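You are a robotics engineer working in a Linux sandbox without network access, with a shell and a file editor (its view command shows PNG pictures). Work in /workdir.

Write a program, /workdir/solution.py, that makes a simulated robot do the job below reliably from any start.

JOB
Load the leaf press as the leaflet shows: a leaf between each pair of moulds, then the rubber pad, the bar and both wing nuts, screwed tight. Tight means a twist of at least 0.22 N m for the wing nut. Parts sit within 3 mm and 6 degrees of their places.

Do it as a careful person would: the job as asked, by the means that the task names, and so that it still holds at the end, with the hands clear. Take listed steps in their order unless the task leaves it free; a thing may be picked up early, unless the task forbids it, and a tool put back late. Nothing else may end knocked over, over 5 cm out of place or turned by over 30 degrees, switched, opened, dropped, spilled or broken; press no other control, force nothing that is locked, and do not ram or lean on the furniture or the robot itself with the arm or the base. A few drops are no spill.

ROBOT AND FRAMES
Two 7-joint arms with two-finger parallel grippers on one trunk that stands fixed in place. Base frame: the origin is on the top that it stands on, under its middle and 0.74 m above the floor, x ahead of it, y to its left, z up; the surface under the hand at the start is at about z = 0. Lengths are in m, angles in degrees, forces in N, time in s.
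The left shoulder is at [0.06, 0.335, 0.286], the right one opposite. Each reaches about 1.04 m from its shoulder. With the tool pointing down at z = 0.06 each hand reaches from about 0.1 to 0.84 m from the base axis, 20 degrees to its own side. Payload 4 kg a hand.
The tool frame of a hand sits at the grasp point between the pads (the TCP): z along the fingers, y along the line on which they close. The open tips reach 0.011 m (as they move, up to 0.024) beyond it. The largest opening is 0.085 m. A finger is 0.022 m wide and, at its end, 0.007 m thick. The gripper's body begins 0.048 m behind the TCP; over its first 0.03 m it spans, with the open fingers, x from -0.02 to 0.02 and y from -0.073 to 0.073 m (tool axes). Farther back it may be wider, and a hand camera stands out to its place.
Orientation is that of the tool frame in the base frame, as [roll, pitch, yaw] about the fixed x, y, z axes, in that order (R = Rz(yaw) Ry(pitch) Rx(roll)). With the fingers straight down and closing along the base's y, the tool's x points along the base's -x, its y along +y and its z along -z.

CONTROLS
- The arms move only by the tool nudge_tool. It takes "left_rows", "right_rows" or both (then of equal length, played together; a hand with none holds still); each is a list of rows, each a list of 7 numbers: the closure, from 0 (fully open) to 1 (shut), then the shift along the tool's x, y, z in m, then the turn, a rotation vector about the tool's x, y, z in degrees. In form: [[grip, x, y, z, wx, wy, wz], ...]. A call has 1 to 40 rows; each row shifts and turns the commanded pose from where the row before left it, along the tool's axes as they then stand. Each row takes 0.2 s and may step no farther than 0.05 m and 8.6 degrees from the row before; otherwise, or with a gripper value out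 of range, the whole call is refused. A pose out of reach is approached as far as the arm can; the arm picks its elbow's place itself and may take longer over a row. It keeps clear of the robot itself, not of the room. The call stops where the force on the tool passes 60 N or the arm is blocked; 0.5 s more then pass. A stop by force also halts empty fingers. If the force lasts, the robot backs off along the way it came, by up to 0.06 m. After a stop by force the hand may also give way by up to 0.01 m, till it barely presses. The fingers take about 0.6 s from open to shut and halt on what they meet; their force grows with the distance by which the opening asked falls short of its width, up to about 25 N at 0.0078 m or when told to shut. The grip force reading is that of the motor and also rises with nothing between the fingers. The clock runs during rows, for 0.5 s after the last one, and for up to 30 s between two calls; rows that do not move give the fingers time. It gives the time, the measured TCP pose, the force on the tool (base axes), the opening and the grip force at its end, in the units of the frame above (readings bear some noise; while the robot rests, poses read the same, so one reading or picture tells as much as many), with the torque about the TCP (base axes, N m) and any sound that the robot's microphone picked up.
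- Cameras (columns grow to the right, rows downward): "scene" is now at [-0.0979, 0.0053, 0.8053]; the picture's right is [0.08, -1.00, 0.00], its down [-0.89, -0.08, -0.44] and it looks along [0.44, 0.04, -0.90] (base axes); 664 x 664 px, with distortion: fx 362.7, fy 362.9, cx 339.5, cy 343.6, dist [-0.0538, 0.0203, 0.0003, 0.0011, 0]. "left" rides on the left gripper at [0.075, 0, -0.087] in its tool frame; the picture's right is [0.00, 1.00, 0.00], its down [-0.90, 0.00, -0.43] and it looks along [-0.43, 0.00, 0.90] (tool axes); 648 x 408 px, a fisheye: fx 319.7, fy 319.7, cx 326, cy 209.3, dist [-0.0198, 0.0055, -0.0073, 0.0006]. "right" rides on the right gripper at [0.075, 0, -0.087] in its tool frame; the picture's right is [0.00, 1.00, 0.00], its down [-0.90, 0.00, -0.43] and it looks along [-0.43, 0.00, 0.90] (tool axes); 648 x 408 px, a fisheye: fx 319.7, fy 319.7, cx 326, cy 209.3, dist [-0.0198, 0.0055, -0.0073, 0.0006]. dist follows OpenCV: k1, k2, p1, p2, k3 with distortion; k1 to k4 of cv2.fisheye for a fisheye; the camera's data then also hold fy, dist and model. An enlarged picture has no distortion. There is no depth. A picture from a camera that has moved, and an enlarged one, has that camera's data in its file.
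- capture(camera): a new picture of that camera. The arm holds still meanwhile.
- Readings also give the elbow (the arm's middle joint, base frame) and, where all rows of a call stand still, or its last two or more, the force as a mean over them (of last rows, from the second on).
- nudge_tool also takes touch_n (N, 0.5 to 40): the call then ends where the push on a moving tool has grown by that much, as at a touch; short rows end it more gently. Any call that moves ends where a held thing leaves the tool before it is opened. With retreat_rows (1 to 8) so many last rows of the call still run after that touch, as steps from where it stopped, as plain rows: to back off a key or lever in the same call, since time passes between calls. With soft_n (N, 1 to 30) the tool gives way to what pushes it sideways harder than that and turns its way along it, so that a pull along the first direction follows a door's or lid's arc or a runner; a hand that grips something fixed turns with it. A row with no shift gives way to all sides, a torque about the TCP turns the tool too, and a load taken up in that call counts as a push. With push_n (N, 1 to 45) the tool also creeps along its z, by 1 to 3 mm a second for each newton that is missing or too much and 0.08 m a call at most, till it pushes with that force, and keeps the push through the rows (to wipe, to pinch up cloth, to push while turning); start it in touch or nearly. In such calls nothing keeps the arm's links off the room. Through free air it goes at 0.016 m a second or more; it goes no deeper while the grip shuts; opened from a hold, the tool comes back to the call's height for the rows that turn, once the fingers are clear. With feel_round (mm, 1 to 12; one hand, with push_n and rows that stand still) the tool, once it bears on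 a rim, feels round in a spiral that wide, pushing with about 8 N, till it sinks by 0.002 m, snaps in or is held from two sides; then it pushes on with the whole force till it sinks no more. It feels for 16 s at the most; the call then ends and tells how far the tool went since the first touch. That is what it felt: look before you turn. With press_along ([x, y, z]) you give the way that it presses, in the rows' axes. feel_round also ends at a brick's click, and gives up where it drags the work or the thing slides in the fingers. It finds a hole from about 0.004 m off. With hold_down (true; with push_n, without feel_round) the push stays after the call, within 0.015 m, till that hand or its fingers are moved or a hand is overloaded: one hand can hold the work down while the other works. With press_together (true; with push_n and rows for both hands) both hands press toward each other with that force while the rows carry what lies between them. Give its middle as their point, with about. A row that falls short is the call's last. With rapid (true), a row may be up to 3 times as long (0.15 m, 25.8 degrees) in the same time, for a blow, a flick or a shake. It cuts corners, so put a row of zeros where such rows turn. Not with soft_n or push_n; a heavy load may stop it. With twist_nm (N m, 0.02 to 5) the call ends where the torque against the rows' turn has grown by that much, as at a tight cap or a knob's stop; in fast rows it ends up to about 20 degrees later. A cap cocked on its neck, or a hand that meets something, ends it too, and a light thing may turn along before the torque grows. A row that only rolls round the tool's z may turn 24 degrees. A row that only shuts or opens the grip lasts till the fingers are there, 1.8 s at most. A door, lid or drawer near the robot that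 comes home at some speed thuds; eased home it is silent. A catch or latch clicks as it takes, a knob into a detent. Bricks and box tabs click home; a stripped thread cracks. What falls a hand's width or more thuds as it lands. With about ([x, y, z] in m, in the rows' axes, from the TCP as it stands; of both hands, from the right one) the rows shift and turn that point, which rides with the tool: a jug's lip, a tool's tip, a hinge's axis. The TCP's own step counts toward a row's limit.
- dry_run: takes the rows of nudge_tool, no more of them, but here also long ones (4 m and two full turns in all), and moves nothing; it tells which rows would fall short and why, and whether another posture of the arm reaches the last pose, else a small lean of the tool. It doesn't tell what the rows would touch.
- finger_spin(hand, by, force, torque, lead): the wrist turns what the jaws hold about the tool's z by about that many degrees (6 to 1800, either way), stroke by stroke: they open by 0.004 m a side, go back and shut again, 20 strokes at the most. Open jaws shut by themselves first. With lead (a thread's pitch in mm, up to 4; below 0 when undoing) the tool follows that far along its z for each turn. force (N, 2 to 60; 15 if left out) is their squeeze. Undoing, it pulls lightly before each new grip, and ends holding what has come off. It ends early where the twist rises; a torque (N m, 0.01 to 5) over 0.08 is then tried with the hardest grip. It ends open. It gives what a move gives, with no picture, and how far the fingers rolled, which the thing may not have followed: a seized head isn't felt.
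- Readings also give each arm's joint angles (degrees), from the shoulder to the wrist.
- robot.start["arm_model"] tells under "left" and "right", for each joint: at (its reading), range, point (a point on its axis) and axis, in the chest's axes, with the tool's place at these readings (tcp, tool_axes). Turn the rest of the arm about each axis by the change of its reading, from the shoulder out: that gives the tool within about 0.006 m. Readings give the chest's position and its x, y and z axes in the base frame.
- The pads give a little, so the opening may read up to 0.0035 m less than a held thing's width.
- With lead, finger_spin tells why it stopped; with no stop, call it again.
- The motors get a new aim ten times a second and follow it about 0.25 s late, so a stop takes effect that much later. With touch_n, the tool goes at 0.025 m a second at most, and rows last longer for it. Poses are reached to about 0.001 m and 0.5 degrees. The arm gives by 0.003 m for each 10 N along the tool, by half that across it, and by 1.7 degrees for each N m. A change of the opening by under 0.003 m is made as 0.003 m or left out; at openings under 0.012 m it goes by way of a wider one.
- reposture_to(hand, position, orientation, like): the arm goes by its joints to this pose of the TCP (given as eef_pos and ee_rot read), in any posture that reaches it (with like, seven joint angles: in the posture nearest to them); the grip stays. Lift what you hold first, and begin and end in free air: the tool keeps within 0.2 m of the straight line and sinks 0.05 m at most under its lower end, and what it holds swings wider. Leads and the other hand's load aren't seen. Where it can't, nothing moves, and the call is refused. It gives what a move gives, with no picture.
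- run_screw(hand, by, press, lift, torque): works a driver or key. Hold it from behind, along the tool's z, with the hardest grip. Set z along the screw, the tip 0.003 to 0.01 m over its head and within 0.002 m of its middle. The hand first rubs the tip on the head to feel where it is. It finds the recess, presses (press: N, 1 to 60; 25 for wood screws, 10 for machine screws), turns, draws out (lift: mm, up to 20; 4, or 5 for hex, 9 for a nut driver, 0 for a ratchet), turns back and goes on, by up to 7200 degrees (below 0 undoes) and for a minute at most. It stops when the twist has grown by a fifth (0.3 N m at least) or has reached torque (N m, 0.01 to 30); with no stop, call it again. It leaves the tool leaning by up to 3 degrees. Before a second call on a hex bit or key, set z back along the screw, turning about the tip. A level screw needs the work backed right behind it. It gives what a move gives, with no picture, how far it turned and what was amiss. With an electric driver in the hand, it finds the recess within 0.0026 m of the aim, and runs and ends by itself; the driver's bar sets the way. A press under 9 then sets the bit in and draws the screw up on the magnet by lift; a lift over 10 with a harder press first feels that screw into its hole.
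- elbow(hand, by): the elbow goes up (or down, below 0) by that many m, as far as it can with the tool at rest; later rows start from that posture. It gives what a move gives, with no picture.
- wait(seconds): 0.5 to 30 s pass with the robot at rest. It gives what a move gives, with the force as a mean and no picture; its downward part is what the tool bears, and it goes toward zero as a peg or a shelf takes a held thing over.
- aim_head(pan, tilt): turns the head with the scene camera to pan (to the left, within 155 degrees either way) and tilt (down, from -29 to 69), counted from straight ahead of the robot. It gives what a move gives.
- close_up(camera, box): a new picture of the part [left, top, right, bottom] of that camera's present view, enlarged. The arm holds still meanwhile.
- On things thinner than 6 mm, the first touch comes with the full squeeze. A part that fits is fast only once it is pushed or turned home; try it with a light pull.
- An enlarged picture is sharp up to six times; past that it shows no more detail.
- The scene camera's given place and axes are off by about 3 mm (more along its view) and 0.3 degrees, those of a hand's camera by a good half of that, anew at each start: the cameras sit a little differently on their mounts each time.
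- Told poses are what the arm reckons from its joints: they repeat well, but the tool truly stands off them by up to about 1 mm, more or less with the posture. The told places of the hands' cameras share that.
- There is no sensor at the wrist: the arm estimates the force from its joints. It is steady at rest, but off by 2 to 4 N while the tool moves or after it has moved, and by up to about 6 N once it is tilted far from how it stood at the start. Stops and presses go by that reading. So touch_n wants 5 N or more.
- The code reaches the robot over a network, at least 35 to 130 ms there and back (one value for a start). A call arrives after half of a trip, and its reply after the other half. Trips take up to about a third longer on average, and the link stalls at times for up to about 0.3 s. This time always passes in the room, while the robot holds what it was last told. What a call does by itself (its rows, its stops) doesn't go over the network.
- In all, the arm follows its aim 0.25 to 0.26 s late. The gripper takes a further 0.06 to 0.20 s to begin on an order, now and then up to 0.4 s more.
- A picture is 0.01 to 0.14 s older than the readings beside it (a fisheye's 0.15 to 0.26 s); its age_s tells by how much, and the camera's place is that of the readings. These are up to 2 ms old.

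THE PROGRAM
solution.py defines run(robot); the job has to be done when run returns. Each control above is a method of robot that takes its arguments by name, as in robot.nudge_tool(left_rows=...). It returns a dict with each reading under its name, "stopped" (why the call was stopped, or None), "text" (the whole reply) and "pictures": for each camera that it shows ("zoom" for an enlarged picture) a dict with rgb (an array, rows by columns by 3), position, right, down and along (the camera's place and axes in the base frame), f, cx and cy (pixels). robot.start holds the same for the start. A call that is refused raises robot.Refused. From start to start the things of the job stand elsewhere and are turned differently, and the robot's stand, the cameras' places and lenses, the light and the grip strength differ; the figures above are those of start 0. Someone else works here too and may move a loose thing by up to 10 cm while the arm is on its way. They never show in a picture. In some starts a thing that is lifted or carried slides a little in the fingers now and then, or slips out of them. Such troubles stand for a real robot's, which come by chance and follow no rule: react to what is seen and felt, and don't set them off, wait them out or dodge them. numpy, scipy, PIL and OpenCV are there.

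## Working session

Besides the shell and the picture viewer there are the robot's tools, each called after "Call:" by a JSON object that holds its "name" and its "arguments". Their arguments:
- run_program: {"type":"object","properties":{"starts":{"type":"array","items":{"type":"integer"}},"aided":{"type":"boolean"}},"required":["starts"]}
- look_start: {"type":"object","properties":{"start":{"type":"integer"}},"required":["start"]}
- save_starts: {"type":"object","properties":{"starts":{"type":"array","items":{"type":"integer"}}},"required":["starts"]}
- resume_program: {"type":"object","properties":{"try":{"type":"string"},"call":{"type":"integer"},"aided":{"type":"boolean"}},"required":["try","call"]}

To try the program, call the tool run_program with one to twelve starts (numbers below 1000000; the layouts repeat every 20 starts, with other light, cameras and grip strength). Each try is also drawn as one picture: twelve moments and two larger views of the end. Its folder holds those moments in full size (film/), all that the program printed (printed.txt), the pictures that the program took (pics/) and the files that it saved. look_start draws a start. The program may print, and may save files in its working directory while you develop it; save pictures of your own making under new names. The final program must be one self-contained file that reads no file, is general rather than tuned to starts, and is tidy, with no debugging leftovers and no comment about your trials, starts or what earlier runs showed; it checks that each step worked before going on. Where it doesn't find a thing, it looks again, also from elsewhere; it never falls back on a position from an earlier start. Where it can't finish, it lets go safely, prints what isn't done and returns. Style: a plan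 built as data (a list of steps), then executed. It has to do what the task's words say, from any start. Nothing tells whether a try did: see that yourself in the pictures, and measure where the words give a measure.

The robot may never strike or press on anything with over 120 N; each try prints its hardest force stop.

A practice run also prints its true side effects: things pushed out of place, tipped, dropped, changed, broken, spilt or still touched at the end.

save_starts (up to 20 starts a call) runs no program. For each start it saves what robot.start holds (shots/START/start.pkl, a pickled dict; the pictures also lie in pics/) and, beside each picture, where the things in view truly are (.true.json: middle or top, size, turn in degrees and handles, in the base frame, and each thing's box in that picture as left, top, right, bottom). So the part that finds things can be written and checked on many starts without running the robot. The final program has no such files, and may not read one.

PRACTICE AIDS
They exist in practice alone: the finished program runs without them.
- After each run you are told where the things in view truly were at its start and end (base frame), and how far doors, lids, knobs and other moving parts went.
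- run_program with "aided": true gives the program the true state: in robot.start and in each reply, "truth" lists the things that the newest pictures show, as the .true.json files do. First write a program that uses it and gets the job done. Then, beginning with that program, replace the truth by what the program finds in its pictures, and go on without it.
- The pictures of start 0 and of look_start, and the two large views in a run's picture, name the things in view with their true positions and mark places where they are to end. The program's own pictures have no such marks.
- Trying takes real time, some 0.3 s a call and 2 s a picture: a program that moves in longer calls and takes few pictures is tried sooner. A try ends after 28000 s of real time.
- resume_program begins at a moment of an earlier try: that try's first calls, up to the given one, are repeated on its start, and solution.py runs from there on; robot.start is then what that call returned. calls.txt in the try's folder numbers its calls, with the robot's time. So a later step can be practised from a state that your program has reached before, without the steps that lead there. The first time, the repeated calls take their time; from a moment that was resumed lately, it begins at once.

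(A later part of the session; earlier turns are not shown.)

Call:
{"name": "run_program", "arguments": {"starts": [89,90,91,92,93,94,95,96,97,98,99,100]}}

```text
start 89: the program ran to its end; ended at 1894 s after 1040 calls; force stops 0; side effects: none; picture: runs/046_start89/film.png
truly, at the start (base frame, m): lower mould middle [0.254, 0.264, 0.011], turned -82.0 degrees; leaf blank middle [0.483, 0.368, 0.019], turned -90.0 degrees; upper mould middle [0.151, -0.163, 0.006], turned -93.0 degrees; lower mould middle [0.265, 0.393, 0.011], turned -89.0 degrees; leaf blank middle [0.483, 0.312, 0.019], turned -90.0 degrees; upper mould middle [0.274, -0.272, 0.006], turned -152.0 degrees; lower mould middle [0.374, 0.266, 0.011], turned -105.0 degrees; leaf blank middle [0.483, 0.256, 0.019], turned -90.0 degrees; upper mould middle [0.39, -0.226, 0.006], turned -82.0 degrees; lower mould middle [0.383, 0.346, 0.011], turned -88.0 degrees; leaf blank middle [0.483, 0.2, 0.019], turned -90.0 degrees; upper mould middle [0.383, -0.3, 0.006], turned -105.0 degrees; rubber pad middle [0.189, 0.054, 0.005], turned -68.0 degrees; press bar middle [0.449, -0.017, 0.008], turned -91.0 degrees; wing nut middle [0.583, -0.212, 0.012], turned 9.0 degrees; wing nut middle [0.56, -0.329, 0.012], turned -20.0 degrees
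truly, at the end (base frame, m): lower mould middle [0.338, -0.008, 0.027], turned -90.0 degrees; upper mould middle [0.339, 0.056, 0.036], turned 90.0 degrees; lower mould middle [0.339, 0.056, 0.027], turned -90.0 degrees; upper mould middle [0.338, -0.008, 0.036], turned -90.0 degrees; lower mould middle [0.338, -0.076, 0.027], turned -90.0 degrees; upper mould middle [0.338, -0.076, 0.036], turned -90.0 degrees; lower mould middle [0.338, 0.123, 0.027], turned -90.0 degrees; upper mould middle [0.338, 0.124, 0.036], turned -90.0 degrees; rubber pad middle [0.338, 0.025, 0.046], turned -90.0 degrees; press bar middle [0.337, 0.023, 0.059], turned -90.0 degrees; wing nut middle [0.338, -0.124, 0.078], turned 30.0 degrees; wing nut middle [0.338, 0.172, 0.078], turned -88.0 degrees; leaf rest middle [0.483, 0.284, 0.009], turned -90.0 degrees; green stock box middle [0.648, 0.474, 0.029], turned -88.0 degrees; leaflet middle [0.626, 0.065, 0.133], turned -90.0 degrees
put on upper mould 3: the right hand was stopped on its way
put on upper mould 3: the upper mould is no longer where it was
put on upper mould 4: no upper mould lies where it can be gripped
put on upper mould 4: the right hand was stopped on its way
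put on upper mould 4: the right hand was stopped on its way
The press is loaded and both wing nuts are tight.

start 90: the program ran to its end; ended at 1714 s after 1021 calls; force stops 0; side effects: none; picture: runs/046_start90/film.png
truly, at the start (base frame, m): lower mould middle [0.256, 0.266, 0.011], turned -41.0 degrees; leaf blank middle [0.478, 0.403, 0.019], turned -97.0 degrees; upper mould middle [0.276, -0.211, 0.006], turned -118.0 degrees; lower mould middle [0.17, 0.364, 0.011], turned -89.0 degrees; leaf blank middle [0.471, 0.347, 0.019], turned -97.0 degrees; upper mould middle [0.263, -0.345, 0.006], turned -115.0 degrees; lower mould middle [0.359, 0.258, 0.011], turned -87.0 degrees; leaf blank middle [0.464, 0.292, 0.019], turned -97.0 degrees; upper mould middle [0.38, -0.226, 0.006], turned -86.0 degrees; lower mould middle [0.346, 0.369, 0.011], turned -77.0 degrees; leaf blank middle [0.456, 0.236, 0.019], turned -97.0 degrees; upper mould middle [0.347, -0.357, 0.006], turned 1.0 degrees; rubber pad middle [0.186, 0.024, 0.005], turned -71.0 degrees; press bar middle [0.46, -0.02, 0.008], turned -81.0 degrees; wing nut middle [0.46, -0.247, 0.01], turned -57.0 degrees; wing nut middle [0.541, -0.303, 0.012], turned 3.0 degrees
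truly, at the end (base frame, m): lower mould middle [0.339, 0.057, 0.027], turned -90.0 degrees; upper mould middle [0.338, 0.057, 0.036], turned -90.0 degrees; lower mould middle [0.338, -0.009, 0.027], turned -90.0 degrees; upper mould middle [0.339, -0.009, 0.036], turned -90.0 degrees; lower mould middle [0.338, 0.124, 0.027], turned -90.0 degrees; upper mould middle [0.338, 0.124, 0.036], turned -90.0 degrees; lower mould middle [0.338, -0.075, 0.027], turned -90.0 degrees; upper mould middle [0.338, -0.075, 0.036], turned 90.0 degrees; rubber pad middle [0.337, 0.023, 0.046], turned -90.0 degrees; press bar middle [0.338, 0.023, 0.059], turned -90.0 degrees; wing nut middle [0.338, -0.124, 0.078], turned -121.0 degrees; wing nut middle [0.338, 0.172, 0.078], turned -57.0 degrees; leaf rest middle [0.467, 0.32, 0.009], turned -97.0 degrees; green stock box middle [0.648, 0.474, 0.029], turned -88.0 degrees; leaflet middle [0.633, 0.0, 0.133], turned -89.0 degrees
put on the rubber pad: the left hand was stopped on its way
put on the bar: the right hand was stopped on its way
put on the right wing nut: the wing nut is not held as it should be
put on the right wing nut: the right hand was stopped on its way
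put on the right wing nut: the wing nut has been moved
The press is loaded and both wing nuts are tight.

start 91: the program ran to its end; ended at 1374 s after 838 calls; force stops 0; side effects: none; picture: runs/046_start91/film.png
truly, at the start (base frame, m): lower mould middle [0.229, 0.263, 0.011], turned -77.0 degrees; leaf blank middle [0.478, 0.363, 0.019], turned -91.0 degrees; upper mould middle [0.204, -0.155, 0.006], turned -91.0 degrees; lower mould middle [0.185, 0.363, 0.011], turned -94.0 degrees; leaf blank middle [0.477, 0.307, 0.019], turned -91.0 degrees; upper mould middle [0.212, -0.25, 0.006], turned -68.0 degrees; lower mould middle [0.359, 0.273, 0.011], turned -115.0 degrees; leaf blank middle [0.475, 0.251, 0.019], turned -91.0 degrees; upper mould middle [0.343, -0.219, 0.006], turned -67.0 degrees; lower mould middle [0.341, 0.379, 0.011], turned -75.0 degrees; leaf blank middle [0.474, 0.195, 0.019], turned -91.0 degrees; upper mould middle [0.393, -0.298, 0.006], turned -91.0 degrees; rubber pad middle [0.203, 0.051, 0.005], turned 97.0 degrees; press bar middle [0.473, -0.037, 0.008], turned -88.0 degrees; wing nut middle [0.581, -0.23, 0.012], turned -21.0 degrees; wing nut middle [0.419, -0.355, 0.01], turned -180.0 degrees
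truly, at the end (base frame, m): lower mould middle [0.338, 0.057, 0.027], turned -89.0 degrees; upper mould middle [0.338, 0.057, 0.036], turned -89.0 degrees; lower mould middle [0.339, -0.009, 0.027], turned -90.0 degrees; upper mould middle [0.339, -0.009, 0.036], turned -90.0 degrees; lower mould middle [0.338, 0.124, 0.027], turned -90.0 degrees; upper mould middle [0.338, -0.076, 0.036], turned -89.0 degrees; lower mould middle [0.339, -0.075, 0.027], turned -90.0 degrees; upper mould middle [0.338, 0.124, 0.036], turned -90.0 degrees; rubber pad middle [0.337, 0.024, 0.046], turned 90.0 degrees; press bar middle [0.338, 0.023, 0.059], turned -90.0 degrees; wing nut middle [0.338, 0.172, 0.078], turned -118.0 degrees; wing nut middle [0.338, -0.124, 0.078], turned -151.0 degrees; leaf rest middle [0.476, 0.279, 0.009], turned -91.0 degrees; green stock box middle [0.648, 0.474, 0.029], turned -88.0 degrees; leaflet middle [0.627, 0.027, 0.133], turned -89.0 degrees
The press is loaded and both wing nuts are tight.

start 92: the program ran to its end; ended at 1375 s after 857 calls; force stops 0; side effects: none; picture: runs/046_start92/film.png
truly, at the start (base frame, m): lower mould middle [0.197, 0.263, 0.011], turned -74.0 degrees; leaf blank middle [0.473, 0.387, 0.019], turned -91.0 degrees; upper mould middle [0.224, -0.204, 0.006], turned -76.0 degrees; lower mould middle [0.204, 0.354, 0.011], turned -128.0 degrees; leaf blank middle [0.472, 0.331, 0.019], turned -91.0 degrees; upper mould middle [0.266, -0.29, 0.006], turned -120.0 degrees; lower mould middle [0.378, 0.268, 0.011], turned -100.0 degrees; leaf blank middle [0.47, 0.275, 0.019], turned -91.0 degrees; upper mould middle [0.386, -0.24, 0.006], turned -85.0 degrees; lower mould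 middle [0.323, 0.348, 0.011], turned 101.0 degrees; leaf blank middle [0.469, 0.219, 0.019], turned -91.0 degrees; upper mould middle [0.398, -0.326, 0.006], turned -91.0 degrees; rubber pad middle [0.198, 0.032, 0.005], turned -104.0 degrees; press bar middle [0.49, -0.023, 0.008], turned -95.0 degrees; wing nut middle [0.538, -0.252, 0.01], turned -83.0 degrees; wing nut middle [0.503, -0.327, 0.012], turned 30.0 degrees
truly, at the end (base frame, m): lower mould middle [0.338, 0.057, 0.027], turned -90.0 degrees; upper mould middle [0.338, -0.008, 0.036], turned -90.0 degrees; lower mould middle [0.338, -0.008, 0.027], turned 90.0 degrees; upper mould middle [0.338, 0.057, 0.036], turned -90.0 degrees; lower mould middle [0.338, 0.123, 0.027], turned -90.0 degrees; upper mould middle [0.338, 0.124, 0.036], turned -90.0 degrees; lower mould middle [0.338, -0.076, 0.027], turned 90.0 degrees; upper mould middle [0.337, -0.076, 0.036], turned -90.0 degrees; rubber pad middle [0.337, 0.025, 0.046], turned -90.0 degrees; press bar middle [0.338, 0.023, 0.059], turned -90.0 degrees; wing nut middle [0.338, -0.124, 0.078], turned -121.0 degrees; wing nut middle [0.338, 0.172, 0.078], turned -35.0 degrees; leaf rest middle [0.471, 0.303, 0.009], turned -91.0 degrees; green stock box middle [0.648, 0.474, 0.029], turned -88.0 degrees; leaflet middle [0.645, 0.037, 0.133], turned -89.0 degrees
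The press is loaded and both wing nuts are tight.

start 93: the program ran to its end; ended at 1650 s after 920 calls; force stops 0; side effects: none; picture: runs/046_start93/film.png
truly, at the start (base frame, m): lower mould middle [0.252, 0.174, 0.011], turned -111.0 degrees; leaf blank middle [0.483, 0.268, 0.019], turned -90.0 degrees; upper mould middle [0.214, -0.312, 0.006], turned -71.0 degrees; lower mould middle [0.175, 0.275, 0.011], turned -63.0 degrees; leaf blank middle [0.483, 0.212, 0.019], turned -90.0 degrees; upper mould middle [0.201, -0.407, 0.006], turned -110.0 degrees; lower mould middle [0.384, 0.138, 0.011], turned -108.0 degrees; leaf blank middle [0.483, 0.156, 0.019], turned -90.0 degrees; upper mould middle [0.385, -0.336, 0.006], turned -88.0 degrees; lower mould middle [0.353, 0.265, 0.011], turned -99.0 degrees; leaf blank middle [0.483, 0.1, 0.019], turned -90.0 degrees; upper mould middle [0.334, -0.423, 0.006], turned -84.0 degrees; rubber pad middle [0.205, -0.046, 0.005], turned -82.0 degrees; press bar middle [0.485, -0.106, 0.008], turned -89.0 degrees; wing nut middle [0.479, -0.304, 0.012], turned 5.0 degrees; wing nut middle [0.499, -0.376, 0.012], turned -20.0 degrees
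truly, at the end (base frame, m): lower mould middle [0.339, -0.043, 0.027], turned -90.0 degrees; leaf blank middle [0.338, -0.109, 0.029], turned -91.0 degrees; upper mould middle [0.338, -0.109, 0.036], turned -90.0 degrees; lower mould middle [0.338, -0.11, 0.027], turned 90.0 degrees; leaf blank middle [0.339, -0.043, 0.029], turned -90.0 degrees; upper mould middle [0.339, -0.043, 0.036], turned -90.0 degrees; lower mould middle [0.338, 0.023, 0.027], turned -89.0 degrees; leaf blank middle [0.338, 0.023, 0.029], turned -90.0 degrees; upper mould middle [0.338, 0.024, 0.036], turned -89.0 degrees; lower mould middle [0.339, -0.175, 0.027], turned -90.0 degrees; leaf blank middle [0.339, -0.175, 0.029], turned -90.0 degrees; upper mould middle [0.338, -0.175, 0.036], turned -90.0 degrees; rubber pad middle [0.338, -0.076, 0.046], turned -90.0 degrees; press bar middle [0.338, -0.076, 0.059], turned -90.0 degrees; wing nut middle [0.338, 0.072, 0.078], turned -48.0 degrees; wing nut middle [0.338, -0.224, 0.078], turned 0.0 degrees
seat lower mould 4: the lower mould is not held as it should be
seat lower mould 4: the lower mould is no longer where it was
put on upper mould 1: the right hand was stopped on its way
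The press is loaded and both wing nuts are tight.

start 94: the program ran to its end; ended at 1699 s after 986 calls; force stops 0; side effects: none; picture: runs/046_start94/film.png
truly, at the start (base frame, m): lower mould middle [0.197, 0.241, 0.011], turned -113.0 degrees; leaf blank middle [0.463, 0.419, 0.019], turned -88.0 degrees; upper mould middle [0.244, -0.223, 0.006], turned -79.0 degrees; lower mould middle [0.231, 0.362, 0.011], turned 16.0 degrees; leaf blank middle [0.465, 0.363, 0.019], turned -88.0 degrees; upper mould middle [0.205, -0.313, 0.006], turned 73.0 degrees; lower mould middle [0.31, 0.261, 0.011], turned -108.0 degrees; leaf blank middle [0.467, 0.307, 0.019], turned -88.0 degrees; upper mould middle [0.345, -0.217, 0.006], turned -98.0 degrees; lower mould middle [0.333, 0.346, 0.011], turned 113.0 degrees; leaf blank middle [0.469, 0.251, 0.019], turned -88.0 degrees; upper mould middle [0.391, -0.307, 0.006], turned -116.0 degrees; rubber pad middle [0.228, 0.026, 0.005], turned -96.0 degrees; press bar middle [0.462, -0.016, 0.008], turned -81.0 degrees; wing nut middle [0.521, -0.223, 0.012], turned -52.0 degrees; wing nut middle [0.508, -0.295, 0.01], turned -73.0 degrees
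truly, at the end (base frame, m): lower mould middle [0.339, -0.008, 0.027], turned -90.0 degrees; upper mould middle [0.339, 0.056, 0.036], turned -90.0 degrees; lower mould middle [0.339, -0.075, 0.027], turned 90.0 degrees; upper mould middle [0.339, -0.008, 0.036], turned 90.0 degrees; lower mould middle [0.339, 0.056, 0.027], turned -90.0 degrees; upper mould middle [0.338, -0.074, 0.036], turned -89.0 degrees; lower mould middle [0.338, 0.124, 0.027], turned -90.0 degrees; upper mould middle [0.338, 0.124, 0.036], turned -90.0 degrees; rubber pad middle [0.337, 0.023, 0.046], turned -90.0 degrees; press bar middle [0.338, 0.023, 0.059], turned -90.0 degrees; wing nut middle [0.338, 0.172, 0.078], turned -114.0 degrees; wing nut middle [0.338, -0.124, 0.078], turned -120.0 degrees; leaf rest middle [0.466, 0.335, 0.009], turned -88.0 degrees; leaflet middle [0.642, 0.126, 0.133], turned -88.0 degrees; green stock box middle [0.648, 0.474, 0.029], turned -88.0 degrees
seat lower mould 1: the left hand was stopped on its way
seat lower mould 2: the left hand was stopped on its way
seat lower mould 2: the lower mould is not held as it should be
seat lower mould 3: the lower mould is no longer where it was
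The press is loaded and both wing nuts are tight.

start 95: the program ran to its end; ended at 1351 s after 892 calls; force stops 0; side effects: none; picture: runs/046_start95/film.png
truly, at the start (base frame, m): lower mould middle [0.207, 0.31, 0.011], turned -86.0 degrees; leaf blank middle [0.47, 0.418, 0.019], turned -91.0 degrees; upper mould middle [0.178, -0.158, 0.006], turned -82.0 degrees; lower mould middle [0.271, 0.455, 0.011], turned 127.0 degrees; leaf blank middle [0.469, 0.362, 0.019], turned -91.0 degrees; upper mould middle [0.22, -0.247, 0.006], turned -61.0 degrees; lower mould middle [0.358, 0.318, 0.011], turned -93.0 degrees; leaf blank middle [0.468, 0.306, 0.019], turned -91.0 degrees; upper mould middle [0.347, -0.182, 0.006], turned -103.0 degrees; lower mould middle [0.375, 0.441, 0.011], turned 38.0 degrees; leaf blank middle [0.467, 0.25, 0.019], turned -91.0 degrees; upper mould middle [0.348, -0.289, 0.006], turned -90.0 degrees; rubber pad middle [0.235, 0.049, 0.005], turned -86.0 degrees; press bar middle [0.446, 0.034, 0.008], turned -85.0 degrees; wing nut middle [0.562, -0.221, 0.01], turned -116.0 degrees; wing nut middle [0.455, -0.264, 0.012], turned -28.0 degrees
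truly, at the end (base frame, m): lower mould middle [0.339, 0.041, 0.027], turned -90.0 degrees; upper mould middle [0.338, 0.107, 0.036], turned -90.0 degrees; lower mould middle [0.338, 0.107, 0.027], turned 90.0 degrees; upper mould middle [0.338, 0.041, 0.036], turned -90.0 degrees; lower mould middle [0.339, -0.024, 0.027], turned -90.0 degrees; upper mould middle [0.338, 0.173, 0.036], turned -89.0 degrees; lower mould middle [0.338, 0.173, 0.027], turned -89.0 degrees; upper mould middle [0.338, -0.024, 0.036], turned -90.0 degrees; rubber pad middle [0.338, 0.073, 0.046], turned -90.0 degrees; press bar middle [0.338, 0.075, 0.059], turned -90.0 degrees; wing nut middle [0.338, -0.074, 0.079], turned -94.0 degrees; wing nut middle [0.338, 0.222, 0.078], turned -109.0 degrees; leaf rest middle [0.468, 0.334, 0.009], turned -91.0 degrees; green stock box middle [0.648, 0.524, 0.029], turned -88.0 degrees; leaflet middle [0.639, 0.067, 0.133], turned -92.0 degrees
run down the right wing nut: the wing nut does not run on the thread
The press is loaded and both wing nuts are tight.

start 96: the program ran to its end; ended at 1320 s after 847 calls; force stops 0; side effects: none; picture: runs/046_start96/film.png
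truly, at the start (base frame, m): lower mould middle [0.226, 0.167, 0.011], turned -52.0 degrees; leaf blank middle [0.472, 0.281, 0.019], turned -96.0 degrees; upper mould middle [0.15, -0.255, 0.006], turned -72.0 degrees; lower mould middle [0.203, 0.266, 0.011], turned -117.0 degrees; leaf blank middle [0.467, 0.225, 0.019], turned -96.0 degrees; upper mould middle [0.257, -0.341, 0.006], turned -151.0 degrees; lower mould middle [0.349, 0.148, 0.011], turned -107.0 degrees; leaf blank middle [0.461, 0.169, 0.019], turned -96.0 degrees; upper mould middle [0.36, -0.317, 0.006], turned -86.0 degrees; lower mould middle [0.356, 0.287, 0.011], turned -50.0 degrees; leaf blank middle [0.455, 0.113, 0.019], turned -96.0 degrees; upper mould middle [0.38, -0.43, 0.006], turned -76.0 degrees; rubber pad middle [0.247, -0.068, 0.005], turned -89.0 degrees; press bar middle [0.497, -0.114, 0.008], turned -91.0 degrees; wing nut middle [0.433, -0.244, 0.01], turned -66.0 degrees; wing nut middle [0.444, -0.311, 0.012], turned 24.0 degrees
truly, at the end (base frame, m): lower mould middle [0.337, -0.043, 0.027], turned -90.0 degrees; upper mould middle [0.339, -0.109, 0.036], turned -90.0 degrees; lower mould middle [0.338, -0.109, 0.027], turned -90.0 degrees; upper mould middle [0.338, -0.042, 0.036], turned 90.0 degrees; lower mould middle [0.337, 0.023, 0.027], turned -90.0 degrees; upper mould middle [0.338, -0.176, 0.036], turned -90.0 degrees; lower mould middle [0.338, -0.176, 0.027], turned -90.0 degrees; upper mould middle [0.337, 0.023, 0.036], turned -90.0 degrees; rubber pad middle [0.338, -0.077, 0.046], turned -90.0 degrees; press bar middle [0.338, -0.077, 0.059], turned -90.0 degrees; wing nut middle [0.338, -0.224, 0.078], turned 180.0 degrees; wing nut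 middle [0.338, 0.072, 0.078], turned -7.0 degrees; green stock box middle [0.648, 0.374, 0.029], turned -88.0 degrees; leaf rest middle [0.464, 0.197, 0.009], turned -96.0 degrees; leaflet middle [0.649, -0.101, 0.133], turned -91.0 degrees
put on the right wing nut: the wing nut is no longer where it was
The press is loaded and both wing nuts are tight.

start 97: the program ran to its end; ended at 1945 s after 1075 calls; force stops 0; side effects: none; picture: runs/046_start97/film.png
truly, at the start (base frame, m): lower mould middle [0.196, 0.284, 0.011], turned -82.0 degrees; leaf blank middle [0.444, 0.373, 0.019], turned -91.0 degrees; upper mould middle [0.172, -0.216, 0.006], turned -156.0 degrees; lower mould middle [0.225, 0.354, 0.011], turned -90.0 degrees; leaf blank middle [0.444, 0.317, 0.019], turned -91.0 degrees; upper mould middle [0.19, -0.347, 0.006], turned -116.0 degrees; lower mould middle [0.343, 0.25, 0.011], turned -104.0 degrees; leaf blank middle [0.443, 0.261, 0.019], turned -91.0 degrees; upper mould middle [0.351, -0.236, 0.006], turned -90.0 degrees; lower mould middle [0.328, 0.397, 0.011], turned -86.0 degrees; leaf blank middle [0.442, 0.205, 0.019], turned -91.0 degrees; upper mould middle [0.335, -0.317, 0.006], turned -64.0 degrees; rubber pad middle [0.152, 0.051, 0.005], turned -106.0 degrees; press bar middle [0.395, -0.02, 0.008], turned -84.0 degrees; wing nut middle [0.471, -0.197, 0.01], turned 177.0 degrees; wing nut middle [0.561, -0.204, 0.01], turned 134.0 degrees
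truly, at the end (base frame, m): lower mould middle [0.288, -0.008, 0.027], turned -89.0 degrees; upper mould middle [0.288, -0.008, 0.036], turned -89.0 degrees; lower mould middle [0.289, 0.057, 0.027], turned -90.0 degrees; upper mould middle [0.289, 0.057, 0.036], turned -90.0 degrees; lower mould middle [0.287, 0.124, 0.027], turned -90.0 degrees; upper mould middle [0.287, 0.124, 0.036], turned -90.0 degrees; lower mould middle [0.288, -0.074, 0.027], turned -90.0 degrees; upper mould middle [0.289, -0.074, 0.036], turned 90.0 degrees; rubber pad middle [0.288, 0.024, 0.046], turned -90.0 degrees; press bar middle [0.287, 0.024, 0.059], turned -90.0 degrees; wing nut middle [0.288, 0.172, 0.078], turned 120.0 degrees; wing nut middle [0.288, -0.124, 0.078], turned -150.0 degrees; leaf rest middle [0.443, 0.289, 0.009], turned -91.0 degrees; green stock box middle [0.598, 0.474, 0.029], turned -88.0 degrees; leaflet middle [0.596, 0.061, 0.133], turned -92.0 degrees
put on upper mould 3: the right hand was stopped on its way
put on upper mould 3: the upper mould is no longer where it was
put on upper mould 3: the right hand was stopped on its way
put on the right wing nut: the right hand was stopped on its way
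put on the right wing nut: the right hand was stopped on its way
put on the right wing nut: the right hand was stopped on its way
The press is loaded and both wing nuts are tight.

start 98: the program ran to its end; ended at 1341 s after 795 calls; force stops 0; side effects: none; picture: runs/046_start98/film.png
truly, at the start (base frame, m): lower mould middle [0.249, 0.144, 0.011], turned 119.0 degrees; leaf blank middle [0.486, 0.254, 0.019], turned -90.0 degrees; upper mould middle [0.174, -0.287, 0.006], turned -80.0 degrees; lower mould middle [0.138, 0.24, 0.011], turned -83.0 degrees; leaf blank middle [0.486, 0.198, 0.019], turned -90.0 degrees; upper mould middle [0.268, -0.363, 0.006], turned -87.0 degrees; lower mould middle [0.37, 0.176, 0.011], turned -86.0 degrees; leaf blank middle [0.486, 0.142, 0.019], turned -90.0 degrees; upper mould middle [0.382, -0.314, 0.006], turned -74.0 degrees; lower mould middle [0.385, 0.293, 0.011], turned -66.0 degrees; leaf blank middle [0.487, 0.086, 0.019], turned -90.0 degrees; upper mould middle [0.319, -0.451, 0.006], turned -8.0 degrees; rubber pad middle [0.229, -0.077, 0.005], turned -85.0 degrees; press bar middle [0.491, -0.157, 0.008], turned -93.0 degrees; wing nut middle [0.388, -0.446, 0.01], turned -108.0 degrees; wing nut middle [0.576, -0.34, 0.012], turned 40.0 degrees
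truly, at the end (base frame, m): lower mould middle [0.339, -0.043, 0.027], turned 90.0 degrees; leaf blank middle [0.338, -0.043, 0.029], turned -90.0 degrees; upper mould middle [0.337, -0.108, 0.036], turned -90.0 degrees; lower mould middle [0.337, -0.108, 0.027], turned 90.0 degrees; leaf blank middle [0.338, -0.107, 0.029], turned -90.0 degrees; upper mould middle [0.339, -0.042, 0.036], turned -91.0 degrees; lower mould middle [0.338, -0.175, 0.027], turned -90.0 degrees; leaf blank middle [0.338, -0.173, 0.029], turned -91.0 degrees; upper mould middle [0.339, 0.023, 0.036], turned -90.0 degrees; lower mould middle [0.338, 0.023, 0.027], turned -90.0 degrees; leaf blank middle [0.339, 0.023, 0.029], turned -90.0 degrees; upper mould middle [0.337, -0.174, 0.036], turned 90.0 degrees; rubber pad middle [0.337, -0.076, 0.046], turned -90.0 degrees; press bar middle [0.337, -0.077, 0.059], turned -90.0 degrees; wing nut middle [0.338, -0.224, 0.078], turned -150.0 degrees; wing nut middle [0.338, 0.072, 0.078], turned -35.0 degrees
The press is loaded and both wing nuts are tight.

start 99: the program ran to its end; ended at 1283 s after 804 calls; force stops 0; side effects: none; picture: runs/046_start99/film.png
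truly, at the start (base frame, m): lower mould middle [0.143, 0.089, 0.011], turned -89.0 degrees; leaf blank middle [0.483, 0.268, 0.019], turned -90.0 degrees; upper mould middle [0.207, -0.328, 0.006], turned -65.0 degrees; lower mould middle [0.145, 0.172, 0.011], turned -71.0 degrees; leaf blank middle [0.483, 0.212, 0.019], turned -90.0 degrees; upper mould middle [0.183, -0.417, 0.006], turned -94.0 degrees; lower mould middle [0.393, 0.177, 0.011], turned -84.0 degrees; leaf blank middle [0.483, 0.156, 0.019], turned -90.0 degrees; upper mould middle [0.343, -0.32, 0.006], turned -87.0 degrees; lower mould middle [0.276, 0.199, 0.011], turned -93.0 degrees; leaf blank middle [0.483, 0.1, 0.019], turned -90.0 degrees; upper mould middle [0.323, -0.449, 0.006], turned -70.0 degrees; rubber pad middle [0.247, -0.103, 0.005], turned -89.0 degrees; press bar middle [0.466, -0.132, 0.008], turned -89.0 degrees; wing nut middle [0.504, -0.356, 0.01], turned 174.0 degrees; wing nut middle [0.424, -0.502, 0.01], turned -111.0 degrees
truly, at the end (base frame, m): lower mould middle [0.339, -0.176, 0.027], turned -90.0 degrees; leaf blank middle [0.339, -0.108, 0.029], turned -89.0 degrees; upper mould middle [0.339, -0.108, 0.036], turned -89.0 degrees; lower mould middle [0.339, -0.108, 0.027], turned 90.0 degrees; leaf blank middle [0.339, -0.043, 0.029], turned -89.0 degrees; upper mould middle [0.338, -0.043, 0.036], turned -90.0 degrees; lower mould middle [0.338, 0.023, 0.027], turned -90.0 degrees; leaf blank middle [0.338, 0.024, 0.029], turned -90.0 degrees; upper mould middle [0.339, -0.176, 0.036], turned -90.0 degrees; lower mould middle [0.338, -0.043, 0.027], turned -90.0 degrees; leaf blank middle [0.339, -0.177, 0.029], turned -90.0 degrees; upper mould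 middle [0.338, 0.023, 0.036], turned 90.0 degrees; rubber pad middle [0.338, -0.076, 0.046], turned -90.0 degrees; press bar middle [0.337, -0.077, 0.059], turned -90.0 degrees; wing nut middle [0.338, -0.224, 0.078], turned -180.0 degrees; wing nut middle [0.338, 0.072, 0.078], turned -69.0 degrees
The press is loaded and both wing nuts are tight.

start 100: the program ran to its end; ended at 1360 s after 847 calls; force stops 0; side effects: none; picture: runs/046_start100/film.png
truly, at the start (base frame, m): lower mould middle [0.224, 0.271, 0.011], turned -52.0 degrees; leaf blank middle [0.488, 0.383, 0.019], turned -89.0 degrees; upper mould middle [0.229, -0.201, 0.006], turned -118.0 degrees; lower mould middle [0.215, 0.387, 0.011], turned -84.0 degrees; leaf blank middle [0.488, 0.327, 0.019], turned -89.0 degrees; upper mould middle [0.207, -0.334, 0.006], turned -117.0 degrees; lower mould middle [0.409, 0.244, 0.011], turned 3.0 degrees; leaf blank middle [0.489, 0.271, 0.019], turned -89.0 degrees; upper mould middle [0.411, -0.197, 0.006], turned 178.0 degrees; lower mould middle [0.347, 0.387, 0.011], turned -85.0 degrees; leaf blank middle [0.489, 0.215, 0.019], turned -89.0 degrees; upper mould middle [0.355, -0.298, 0.006], turned -96.0 degrees; rubber pad middle [0.185, 0.028, 0.005], turned -104.0 degrees; press bar middle [0.494, -0.012, 0.008], turned -88.0 degrees; wing nut middle [0.516, -0.23, 0.012], turned -37.0 degrees; wing nut middle [0.44, -0.359, 0.01], turned 61.0 degrees
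truly, at the end (base frame, m): lower mould middle [0.338, 0.057, 0.027], turned -90.0 degrees; upper mould middle [0.338, 0.057, 0.036], turned -90.0 degrees; lower mould middle [0.339, -0.009, 0.027], turned -90.0 degrees; upper mould middle [0.339, -0.009, 0.036], turned -90.0 degrees; lower mould middle [0.337, 0.123, 0.027], turned -90.0 degrees; upper mould middle [0.337, 0.123, 0.036], turned -90.0 degrees; lower mould middle [0.339, -0.076, 0.027], turned -90.0 degrees; upper mould middle [0.339, -0.076, 0.036], turned -90.0 degrees; rubber pad middle [0.338, 0.024, 0.046], turned -90.0 degrees; press bar middle [0.338, 0.024, 0.059], turned -90.0 degrees; wing nut middle [0.338, 0.172, 0.078], turned -114.0 degrees; wing nut middle [0.338, -0.124, 0.078], turned 30.0 degrees; leaf rest middle [0.488, 0.299, 0.009], turned -89.0 degrees; green stock box middle [0.648, 0.474, 0.029], turned -88.0 degrees; leaflet middle [0.642, 0.024, 0.133], turned -90.0 degrees
seat lower mould 4: the lower mould is no longer where it was
put on upper mould 2: the right hand was stopped on its way
The press is loaded and both wing nuts are tight.
```

```bash
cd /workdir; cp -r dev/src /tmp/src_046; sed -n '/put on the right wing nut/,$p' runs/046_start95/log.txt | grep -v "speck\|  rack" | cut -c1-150
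```

```text
499 put on the right wing nut
508   sighted [-0.0 0.0 -0.0 | 0.0 t0.0] 0.83
508   right grip 40 lean 45 cost 0.8 [572.7 -227.0 9.6 | -117.0 t90.0]
511   sighted [0.3 0.0 0.3 | 0.0 t0.3] 0.89
515   sighted [0.3 -0.0 -0.2 | -0.0 t0.1] 0.93
522   put down [-0.28  0.4   0.41]
528   sighted [0.0 -0.0 0.0 | 0.0 t0.0] 0.87
528   right grip 18 lean 0 cost 0.9 [390.2 -239.3 0.0 | 0.1 t0.0]
531   sighted [-0.6 -0.3 0.0 | 0.2 t0.0] 0.81
536   sighted [-0.1 -0.1 0.0 | -0.2 t0.0] 0.87
542   in hand [-0.2 0.2 0.2 | 0.2 t0.1] [-0.02  0.06  0.22] 0.97 [-0.2 0.1 0.2 | 0.2 t0.0] 0.97
550   lowered True [ 0.25 -0.17  0.  ] [0.8, 0.6, 1.3]
553 run down the right wing nut
556   nut on stud [337.8 -74.7 74.0 | 29.5 t0.0] [0.4 -0.4 -0.3 | -0.4 t0.0] 0.96
567   turned 55 False [337.9 -74.0 96.0 | -47.8 t179.8] [-0.7, 2.3, 5.7] 0.13 0.0176
572   turned 180 False [338.7 -74.5 95.9 | -47.7 t179.9] [1.8, -0.5, 4.9] -0.12 0.0176
577   turned 23 True [338.4 -74.2 96.9 | 108.8 t179.9] [0.2, -0.1, 1.7] 0.38 0.0176
581   nut on stud [338.7 -74.9 73.1 | -47.5 t0.0] [0.8 0.5 -0.3 | 1.2 t0.0] 0.90
581 !! run down the right wing nut: the wing nut does not run on the thread
598 run down the right wing nut
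601   nut on stud [338.8 -75.2 73.2 | -47.5 t0.0] [0.3 -0.1 -1.1 | 0.0 t0.0] 0.89
612   turned 158 False [338.0 -73.8 96.2 | -47.4 t179.8] [-2.7, 2.6, 6.1] 0.02 0.0176
617   turned 180 False [338.1 -73.9 95.5 | -47.7 t179.6] [-1.7, 1.6, 5.6] -0.04 0.0176
622   turned 180 False [338.4 -74.2 96.3 | -47.5 t179.8] [-0.8, 2.7, 5.4] -0.03 0.0176
628   turned 180 False [338.0 -73.7 96.1 | -47.9 t179.9] [-3.9, 1.9, 1.1] 0.08 0.0176
633   turned 180 False [338.1 -73.8 95.6 | -47.9 t179.7] [-2.9, 3.2, 1.6] -0.04 0.0176
638   turned 180 False [338.0 -73.8 96.4 | -48.0 t180.0] [-3.6, 3.4, 0.7] 0.03 0.0176
648   turned 180 False [337.7 -73.8 96.6 | -47.8 t179.8] [-2.9, 4.2, 1.6] 0.08 0.0176
658   turned 180 False [338.2 -74.0 96.2 | -48.1 t179.8] [-3.7, 1.9, 0.3] 0.08 0.0176
662   turned 180 False [338.1 -73.8 95.7 | -48.3 t179.6] [-2.9, 1.5, -0.1] 0.11 0.0176
666   turned 179 False [337.9 -74.0 96.0 | -47.6 t179.7] [-2.1, 3.9, 1.6] -0.01 0.0176
670   nut on stud [337.9 -74.1 67.3 | 155.9 t0.0] [1.3 -0.7 -0.8 | 1.0 t0.0] 0.86
670 tighten the left wing nut
679   nut on stud [337.6 220.4 67.8 | 92.2 t0.0] [-2.0 0.8 -0.3 | 0.5 t0.0] 0.90
688   turned 32 False [337.2 220.6 96.0 | 37.3 t180.0] [-0.9, 0.3, 0.9] -0.14 0.0176
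689   turned 32 False [337.0 221.1 95.9 | 5.2 t179.9] [0.5, 3.4, 0.7] -0.10 0.0176
690   turned 33 False [337.0 221.7 95.7 | -27.2 t179.9] [0.1, 3.2, 0.5] -0.04 0.0176
691   turned 32 False [337.4 222.1 95.7 | -59.5 t179.9] [1.5, 5.7, 0.8] -0.08 0.0176
692   turned 32 False [338.0 222.1 95.7 | -91.6 t179.7] [2.9, 5.3, 1.0] -0.11 0.0176
696   turned 36 False [337.5 220.7 96.0 | 52.4 t179.9] [-0.6, 0.1, 1.3] -0.12 0.0176
697   turned 36 False [337.2 220.9 95.8 | 16.4 t179.9] [0.2, 2.6, 0.7] 0.10 0.0176
698   turned 36 False [337.2 221.3 95.7 | -19.7 t179.9] [-1.4, 2.8, 1.5] -0.12 0.0176
699   turned 36 False [337.7 221.8 95.7 | -55.7 t179.6] [0.5, 4.6, 0.0] 0.05 0.0176
700   turned 36 False [338.0 222.0 95.7 | -91.2 t179.9] [3.5, 5.3, 0.0] 0.02 0.0176
707   turned 36 False [337.3 220.5 96.9 | 52.7 t180.0] [-1.4, 1.9, 0.1] 0.06 0.0176
708   turned 36 False [337.0 221.0 96.8 | 16.6 t180.0] [-1.6, 1.3, -0.2] 0.07 0.0176
709   turned 36 False [336.9 221.4 96.6 | -19.5 t179.8] [-0.5, 3.2, -0.5] 0.16 0.0176
710   turned 36 False [337.4 221.8 96.5 | -55.4 t179.7] [-0.6, 3.7, 1.0] 0.16 0.0176
711   turned 35 False [338.0 221.2 96.9 | -91.0 t179.7] [-1.8, 0.9, 0.2] 0.31 0.0183
721   turned 24 True [337.8 220.7 96.7 | 65.1 t179.9] [-1.6, -0.1, 1.2] -0.01 0.0181
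722   turned 1 False [337.8 220.8 96.7 | 64.4 t179.9] [-0.8, 0.2, 0.1] 0.32 0.0183
723   turned 1 False [337.9 220.9 96.7 | 63.3 t179.9] [-0.4, 0.8, -0.3] 0.20 0.0183
724   turned 1 False [338.0 221.0 96.7 | 62.1 t179.8] [-0.3, 0.7, -0.1] 0.34 0.0183
725   turned 1 False [338.0 221.1 96.7 | 60.8 t179.8] [-0.6, 0.2, 0.1] 0.39 0.0183
726   turned 1 False [338.1 221.2 96.7 | 59.8 t179.8] [-0.9, 0.2, 1.7] 0.67 0.0188
728   turned 1 False [338.1 221.2 96.7 | 58.6 t179.9] [-0.5, -0.7, 0.3] 0.50 0.0188
729   turned 1 False [338.1 221.2 96.7 | 57.5 t179.9] [-0.9, 0.4, 0.6] 0.70 0.0188
731   turned 1 False [338.1 221.1 96.8 | 56.2 t179.9] [-0.6, 0.2, 0.1] 0.56 0.0188
739   turned 4 True [337.7 220.8 96.6 | 52.2 t179.8] [-2.0, -0.1, -0.6] -0.01 0.0183
740   turned 1 False [337.8 220.9 96.5 | 51.6 t179.7] [-0.9, -0.2, -0.7] 0.22 0.0183
741   turned 1 False [337.9 221.0 96.5 | 50.4 t179.7] [-1.4, 1.2, 4.1] 0.38 0.0183
742   turned 1 False [337.9 221.1 96.5 | 49.2 t179.7] [-0.3, 0.9, -0.6] 0.55 0.0183
744   turned 1 False [338.0 221.2 96.5 | 48.0 t179.7] [-0.7, 0.8, 3.2] 0.70 0.0188
755   turned 3 True [337.7 220.9 97.2 | 45.7 t180.0] [-0.5, -0.3, 0.0] -0.03 0.0183
756   turned 1 False [337.8 221.0 97.2 | 44.8 t179.9] [-0.8, -0.4, 0.3] 0.18 0.0183
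757   turned 1 False [337.9 221.1 97.2 | 43.8 t179.9] [-1.4, -0.1, 3.9] 0.36 0.0183
758   turned 1 False [337.9 221.1 97.2 | 42.7 t179.9] [-1.1, -0.7, -0.2] 0.40 0.0188
759   turned 1 False [338.0 221.2 97.2 | 41.8 t179.9] [-1.9, -0.6, 2.1] 0.60 0.0188
761   turned 1 False [338.0 221.2 97.2 | 40.7 t179.9] [-1.8, -1.5, 0.0] 0.48 0.0188
762   turned 1 False [338.0 221.3 97.1 | 39.5 t179.9] [-1.0, -0.4, 0.2] 0.60 0.0192
767   nut on stud [337.4 220.9 66.2 | -106.6 t0.0] [-0.3 -0.4 -0.3 | 11.4 t0.0] 0.88
767 tighten the right wing nut
774   nut on stud [339.1 -75.1 66.5 | 156.3 t0.0] [-1.5 0.5 -0.8 | 0.3 t0.0] 0.84
781   turned 15 True [338.8 -74.8 96.9 | 118.5 t179.9] [0.9, 1.4, 1.3] 0.00 0.0183
782   turned 1 False [338.8 -74.7 96.9 | 117.9 t179.8] [0.8, 0.9, 1.4] 0.22 0.0183
783   turned 1 False [338.8 -74.7 96.9 | 116.8 t179.8] [1.1, 0.4, 1.9] 0.29 0.0183
784   turned 2 False [338.8 -74.6 96.9 | 115.3 t179.8] [1.4, 1.5, 0.9] 0.30 0.0183
785   turned 1 False [338.7 -74.6 96.9 | 114.1 t179.8] [1.4, 1.5, 1.5] 0.42 0.0183
786   turned 2 False [338.7 -74.6 96.9 | 112.7 t179.9] [1.2, 2.1, 2.4] 0.47 0.0183
787   turned 1 False [338.7 -74.6 96.9 | 111.6 t179.9] [1.0, 0.5, 1.1] 0.29 0.0183
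788   turned 2 False [338.5 -74.6 97.0 | 110.1 t179.8] [0.0, -0.1, 1.3] 0.37 0.0183
789   turned 1 False [338.5 -74.6 97.0 | 108.8 t179.8] [0.0, -0.3, 0.9] 0.31 0.0183
795   turned 15 True [338.8 -74.5 96.5 | 93.7 t179.7] [-1.8, 0.9, 0.7] 0.06 0.0183
796   turned 1 False [338.8 -74.5 96.5 | 93.0 t179.7] [-0.3, 0.5, 1.2] 0.43 0.0183
797   turned 1 False [338.8 -74.5 96.5 | 91.8 t179.7] [-0.1, 0.0, 0.8] 0.44 0.0183
798   turned 1 False [338.8 -74.5 96.5 | 90.8 t179.7] [-0.3, -0.8, 1.3] 0.60 0.0183
800   turned 1 False [338.8 -74.5 96.5 | 89.3 t179.7] [0.6, -0.1, 0.3] 0.43 0.0183
801   turned 1 False [338.7 -74.5 96.5 | 88.1 t179.8] [-0.2, -0.1, 1.5] 0.54 0.0183
803   turned 1 False [338.7 -74.5 96.5 | 86.7 t179.8] [0.5, -0.4, 1.7] 0.66 0.0183
805   turned 1 False [338.7 -74.5 96.5 | 85.4 t179.8] [0.6, 0.7, 0.3] 0.42 0.0183
806   turned 1 False [338.7 -74.5 96.5 | 84.1 t179.8] [0.7, -0.9, 1.2] 0.54 0.0183
813   turned 17 True [338.5 -74.3 96.8 | 67.8 t179.8] [-0.1, 1.0, 0.2] 0.08 0.0183
814   turned 0 False [338.5 -74.3 96.8 | 67.3 t179.8] [0.4, 0.7, 0.7] 0.32 0.0183
815   turned 1 False [338.5 -74.3 96.8 | 66.2 t179.8] [1.2, 0.9, 1.1] 0.55 0.0183
817   turned 1 False [338.5 -74.3 96.8 | 65.0 t179.8] [-0.3, -0.3, 2.4] 0.66 0.0188
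819   turned 1 False [338.5 -74.2 96.8 | 63.9 t179.7] [-0.3, -0.2, 0.6] 0.51 0.0188
821   turned 1 False [338.5 -74.2 96.8 | 62.5 t179.6] [0.2, 0.3, 0.1] 0.66 0.0188
823   turned 1 False [338.5 -74.2 96.8 | 61.3 t179.6] [-0.4, -0.5, -0.4] 0.61 0.0188
829   turned 1 True [338.8 -74.4 97.1 | 60.0 t179.7] [-0.2, 1.4, 1.0] 0.06 0.0181
830   turned 1 False [338.7 -74.5 97.1 | 59.0 t179.7] [0.4, 0.5, 3.3] 0.28 0.0181
831   turned 1 False [338.7 -74.6 97.1 | 57.9 t179.6] [0.4, 0.2, 1.6] 0.26 0.0183
832   turned 1 False [338.7 -74.5 97.1 | 56.7 t179.7] [0.3, -0.4, 2.9] 0.37 0.0183
833   turned 1 False [338.7 -74.5 97.1 | 55.5 t179.6] [0.5, 0.2, 1.1] 0.55 0.0183
835   turned 1 False [338.7 -74.5 97.1 | 54.5 t179.6] [0.0, 0.0, 1.1] 0.62 0.0183
837   turned 1 False [338.7 -74.5 97.1 | 53.3 t179.7] [-0.3, -0.1, 2.0] 0.69 0.0188
842   nut on stud [338.2 -74.7 67.2 | -93.7 t0.0] [-0.2 -0.9 0.7 | 10.5 t0.0] 0.83
842 make sure that the left wing nut is still tight
851   nut on stud [337.5 220.5 66.2 | -106.5 t0.0] [0.4 0.3 -0.1 | 0.1 t0.0] 0.88
863   turned 12 True [338.0 221.0 97.1 | 39.6 t179.6] [-2.5, 0.8, 7.5] 0.42 0.0188
864   turned 1 False [337.9 221.0 97.1 | 38.8 t179.6] [-2.0, 0.5, 5.6] 0.75 0.0188
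866   turned 1 False [338.0 221.1 97.1 | 37.7 t179.6] [0.0, -0.3, -0.3] 0.92 0.0192
877   turned 1 True [337.9 221.4 96.8 | 37.4 t179.9] [-1.6, 0.8, -0.8] 0.57 0.0188
882   nut on stud [337.2 220.9 66.2 | -108.6 t0.0] [-0.2 -0.5 -0.3 | 11.5 t0.0] 0.89
892 !! The press is loaded and both wing nuts are tight.
```

```bash
cd /workdir; sed -n '/put on the rubber pad/,/put on the left wing/p' runs/046_start90/log.txt | grep -v "speck\|  rack\|  wing nut" | cut -c1-170
```

```text
328 put on the rubber pad
328   left grip 40 lean 12 cost 2.1 [185.8 22.7 0.0 | 109.5 t0.0]
335   sighted [0.2 -1.5 0.0 | -0.4 t0.0] 0.95
335   hole 0.4 0.98
341   sighted [-0.0 0.4 0.0 | 0.0 t0.0] 0.95
345   SOUND heard: thud
345   stopped: stopped in row 6 (left hand): the held thing left the tool; the commanded pose is now the measured one
345 !! put on the rubber pad: the left hand was stopped on its way
362   rubber pad [198.2 25.1 0.0 | 116.2 t0.0]
362   bar [461.0 -19.1 0.0 | 98.8 t0.0]
362 put on the rubber pad
362   left grip 40 lean 12 cost 2.2 [198.2 25.1 0.0 | 116.2 t0.0]
365   sighted [0.6 -1.1 0.0 | -0.5 t0.0] 0.95
365   hole 0.0 0.98
373   sighted [-0.0 0.3 0.0 | -0.0 t0.0] 0.97
381   stud [ 0.   -0.27  0.  ] 0.82
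384   in hand [-0.6 -0.3 -0.4 | -0.0 t0.0] [ 0.    0.02 -0.04] 0.96 [-0.0 -0.3 -0.3 | -0.0 t0.0] 0.95
385   hole -0.4 0.90
388   wiggled False [ 0.1  -1.49 -5.82] [-0.2, 1.7, -1.5]
391   in hand [-0.2 0.0 0.0 | -0.0 t0.2] [ 0.   -0.15 -0.02] 0.97 [0.0 0.0 -0.1 | -0.0 t0.0] 0.97
391   ends [-13.19 -11.12] [0.1, 2.6, -0.6]
392   lowered True [ 0.1  -0.4  20.54] [-0.6, 2.3, 0.9]
393   felt stopped in row 2 (left hand): it sank and bears again, or is held from two sides; the commanded pose is now the measured one [ 0.   -0.7  -0.56] [0.6, 1.1, 0.5
397   placed [0.9 -0.1 -0.6 | 0.2 t0.1] corner -0.3 0.94
397 put on the bar
397   right grip 40 lean 0 cost 1.0 [461.0 -19.1 0.0 | 98.8 t0.0]
404   sighted [-0.5 0.8 0.0 | -0.2 t0.0] 0.95
404   hole 0.0 0.99
413   sighted [0.0 0.1 0.0 | 0.1 t0.0] 0.90
417   SOUND heard: thud
417   stopped: stopped in row 6 (right hand): the held thing left the tool; the commanded pose is now the measured one
417 !! put on the bar: the right hand was stopped on its way
436   bar [456.6 -17.4 0.0 | 101.3 t0.0]
436 put on the bar
436   right grip 40 lean 0 cost 1.0 [456.6 -17.4 0.0 | 101.3 t0.0]
439   sighted [-0.6 1.3 0.0 | -0.1 t0.0] 0.93
439   hole 0.0 0.99
443   sighted [0.0 -0.1 0.0 | 0.0 t0.0] 0.88
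451   stud [0.   0.35 0.  ] 0.79
454   in hand [-0.0 0.1 -0.3 | -0.2 t0.3] [-0.   -0.25 -0.23] 0.94 [-0.0 0.1 -0.2 | -0.2 t0.0] 0.94
455   hole 0.0 0.99
460   wiggled False [ 1.42 -1.26 -5.55] [-2.0, 1.3, -4.8]
463   in hand [-3.0 0.0 -0.2 | -0.1 t0.3] [-0.   -0.31 -0.06] 0.96 [-0.0 0.0 0.1 | -0.1 t0.0] 0.96
463   ends [-12.14 -11.61] [0.6, 0.1, -7.1]
464   lowered False [ 1.   -0.2   0.12] [0.2, 1.4, 5.2]
468   placed [1.3 -0.4 -0.1 | 0.0 t0.1] corner 0.2 0.98
468 put on the left wing nut
```

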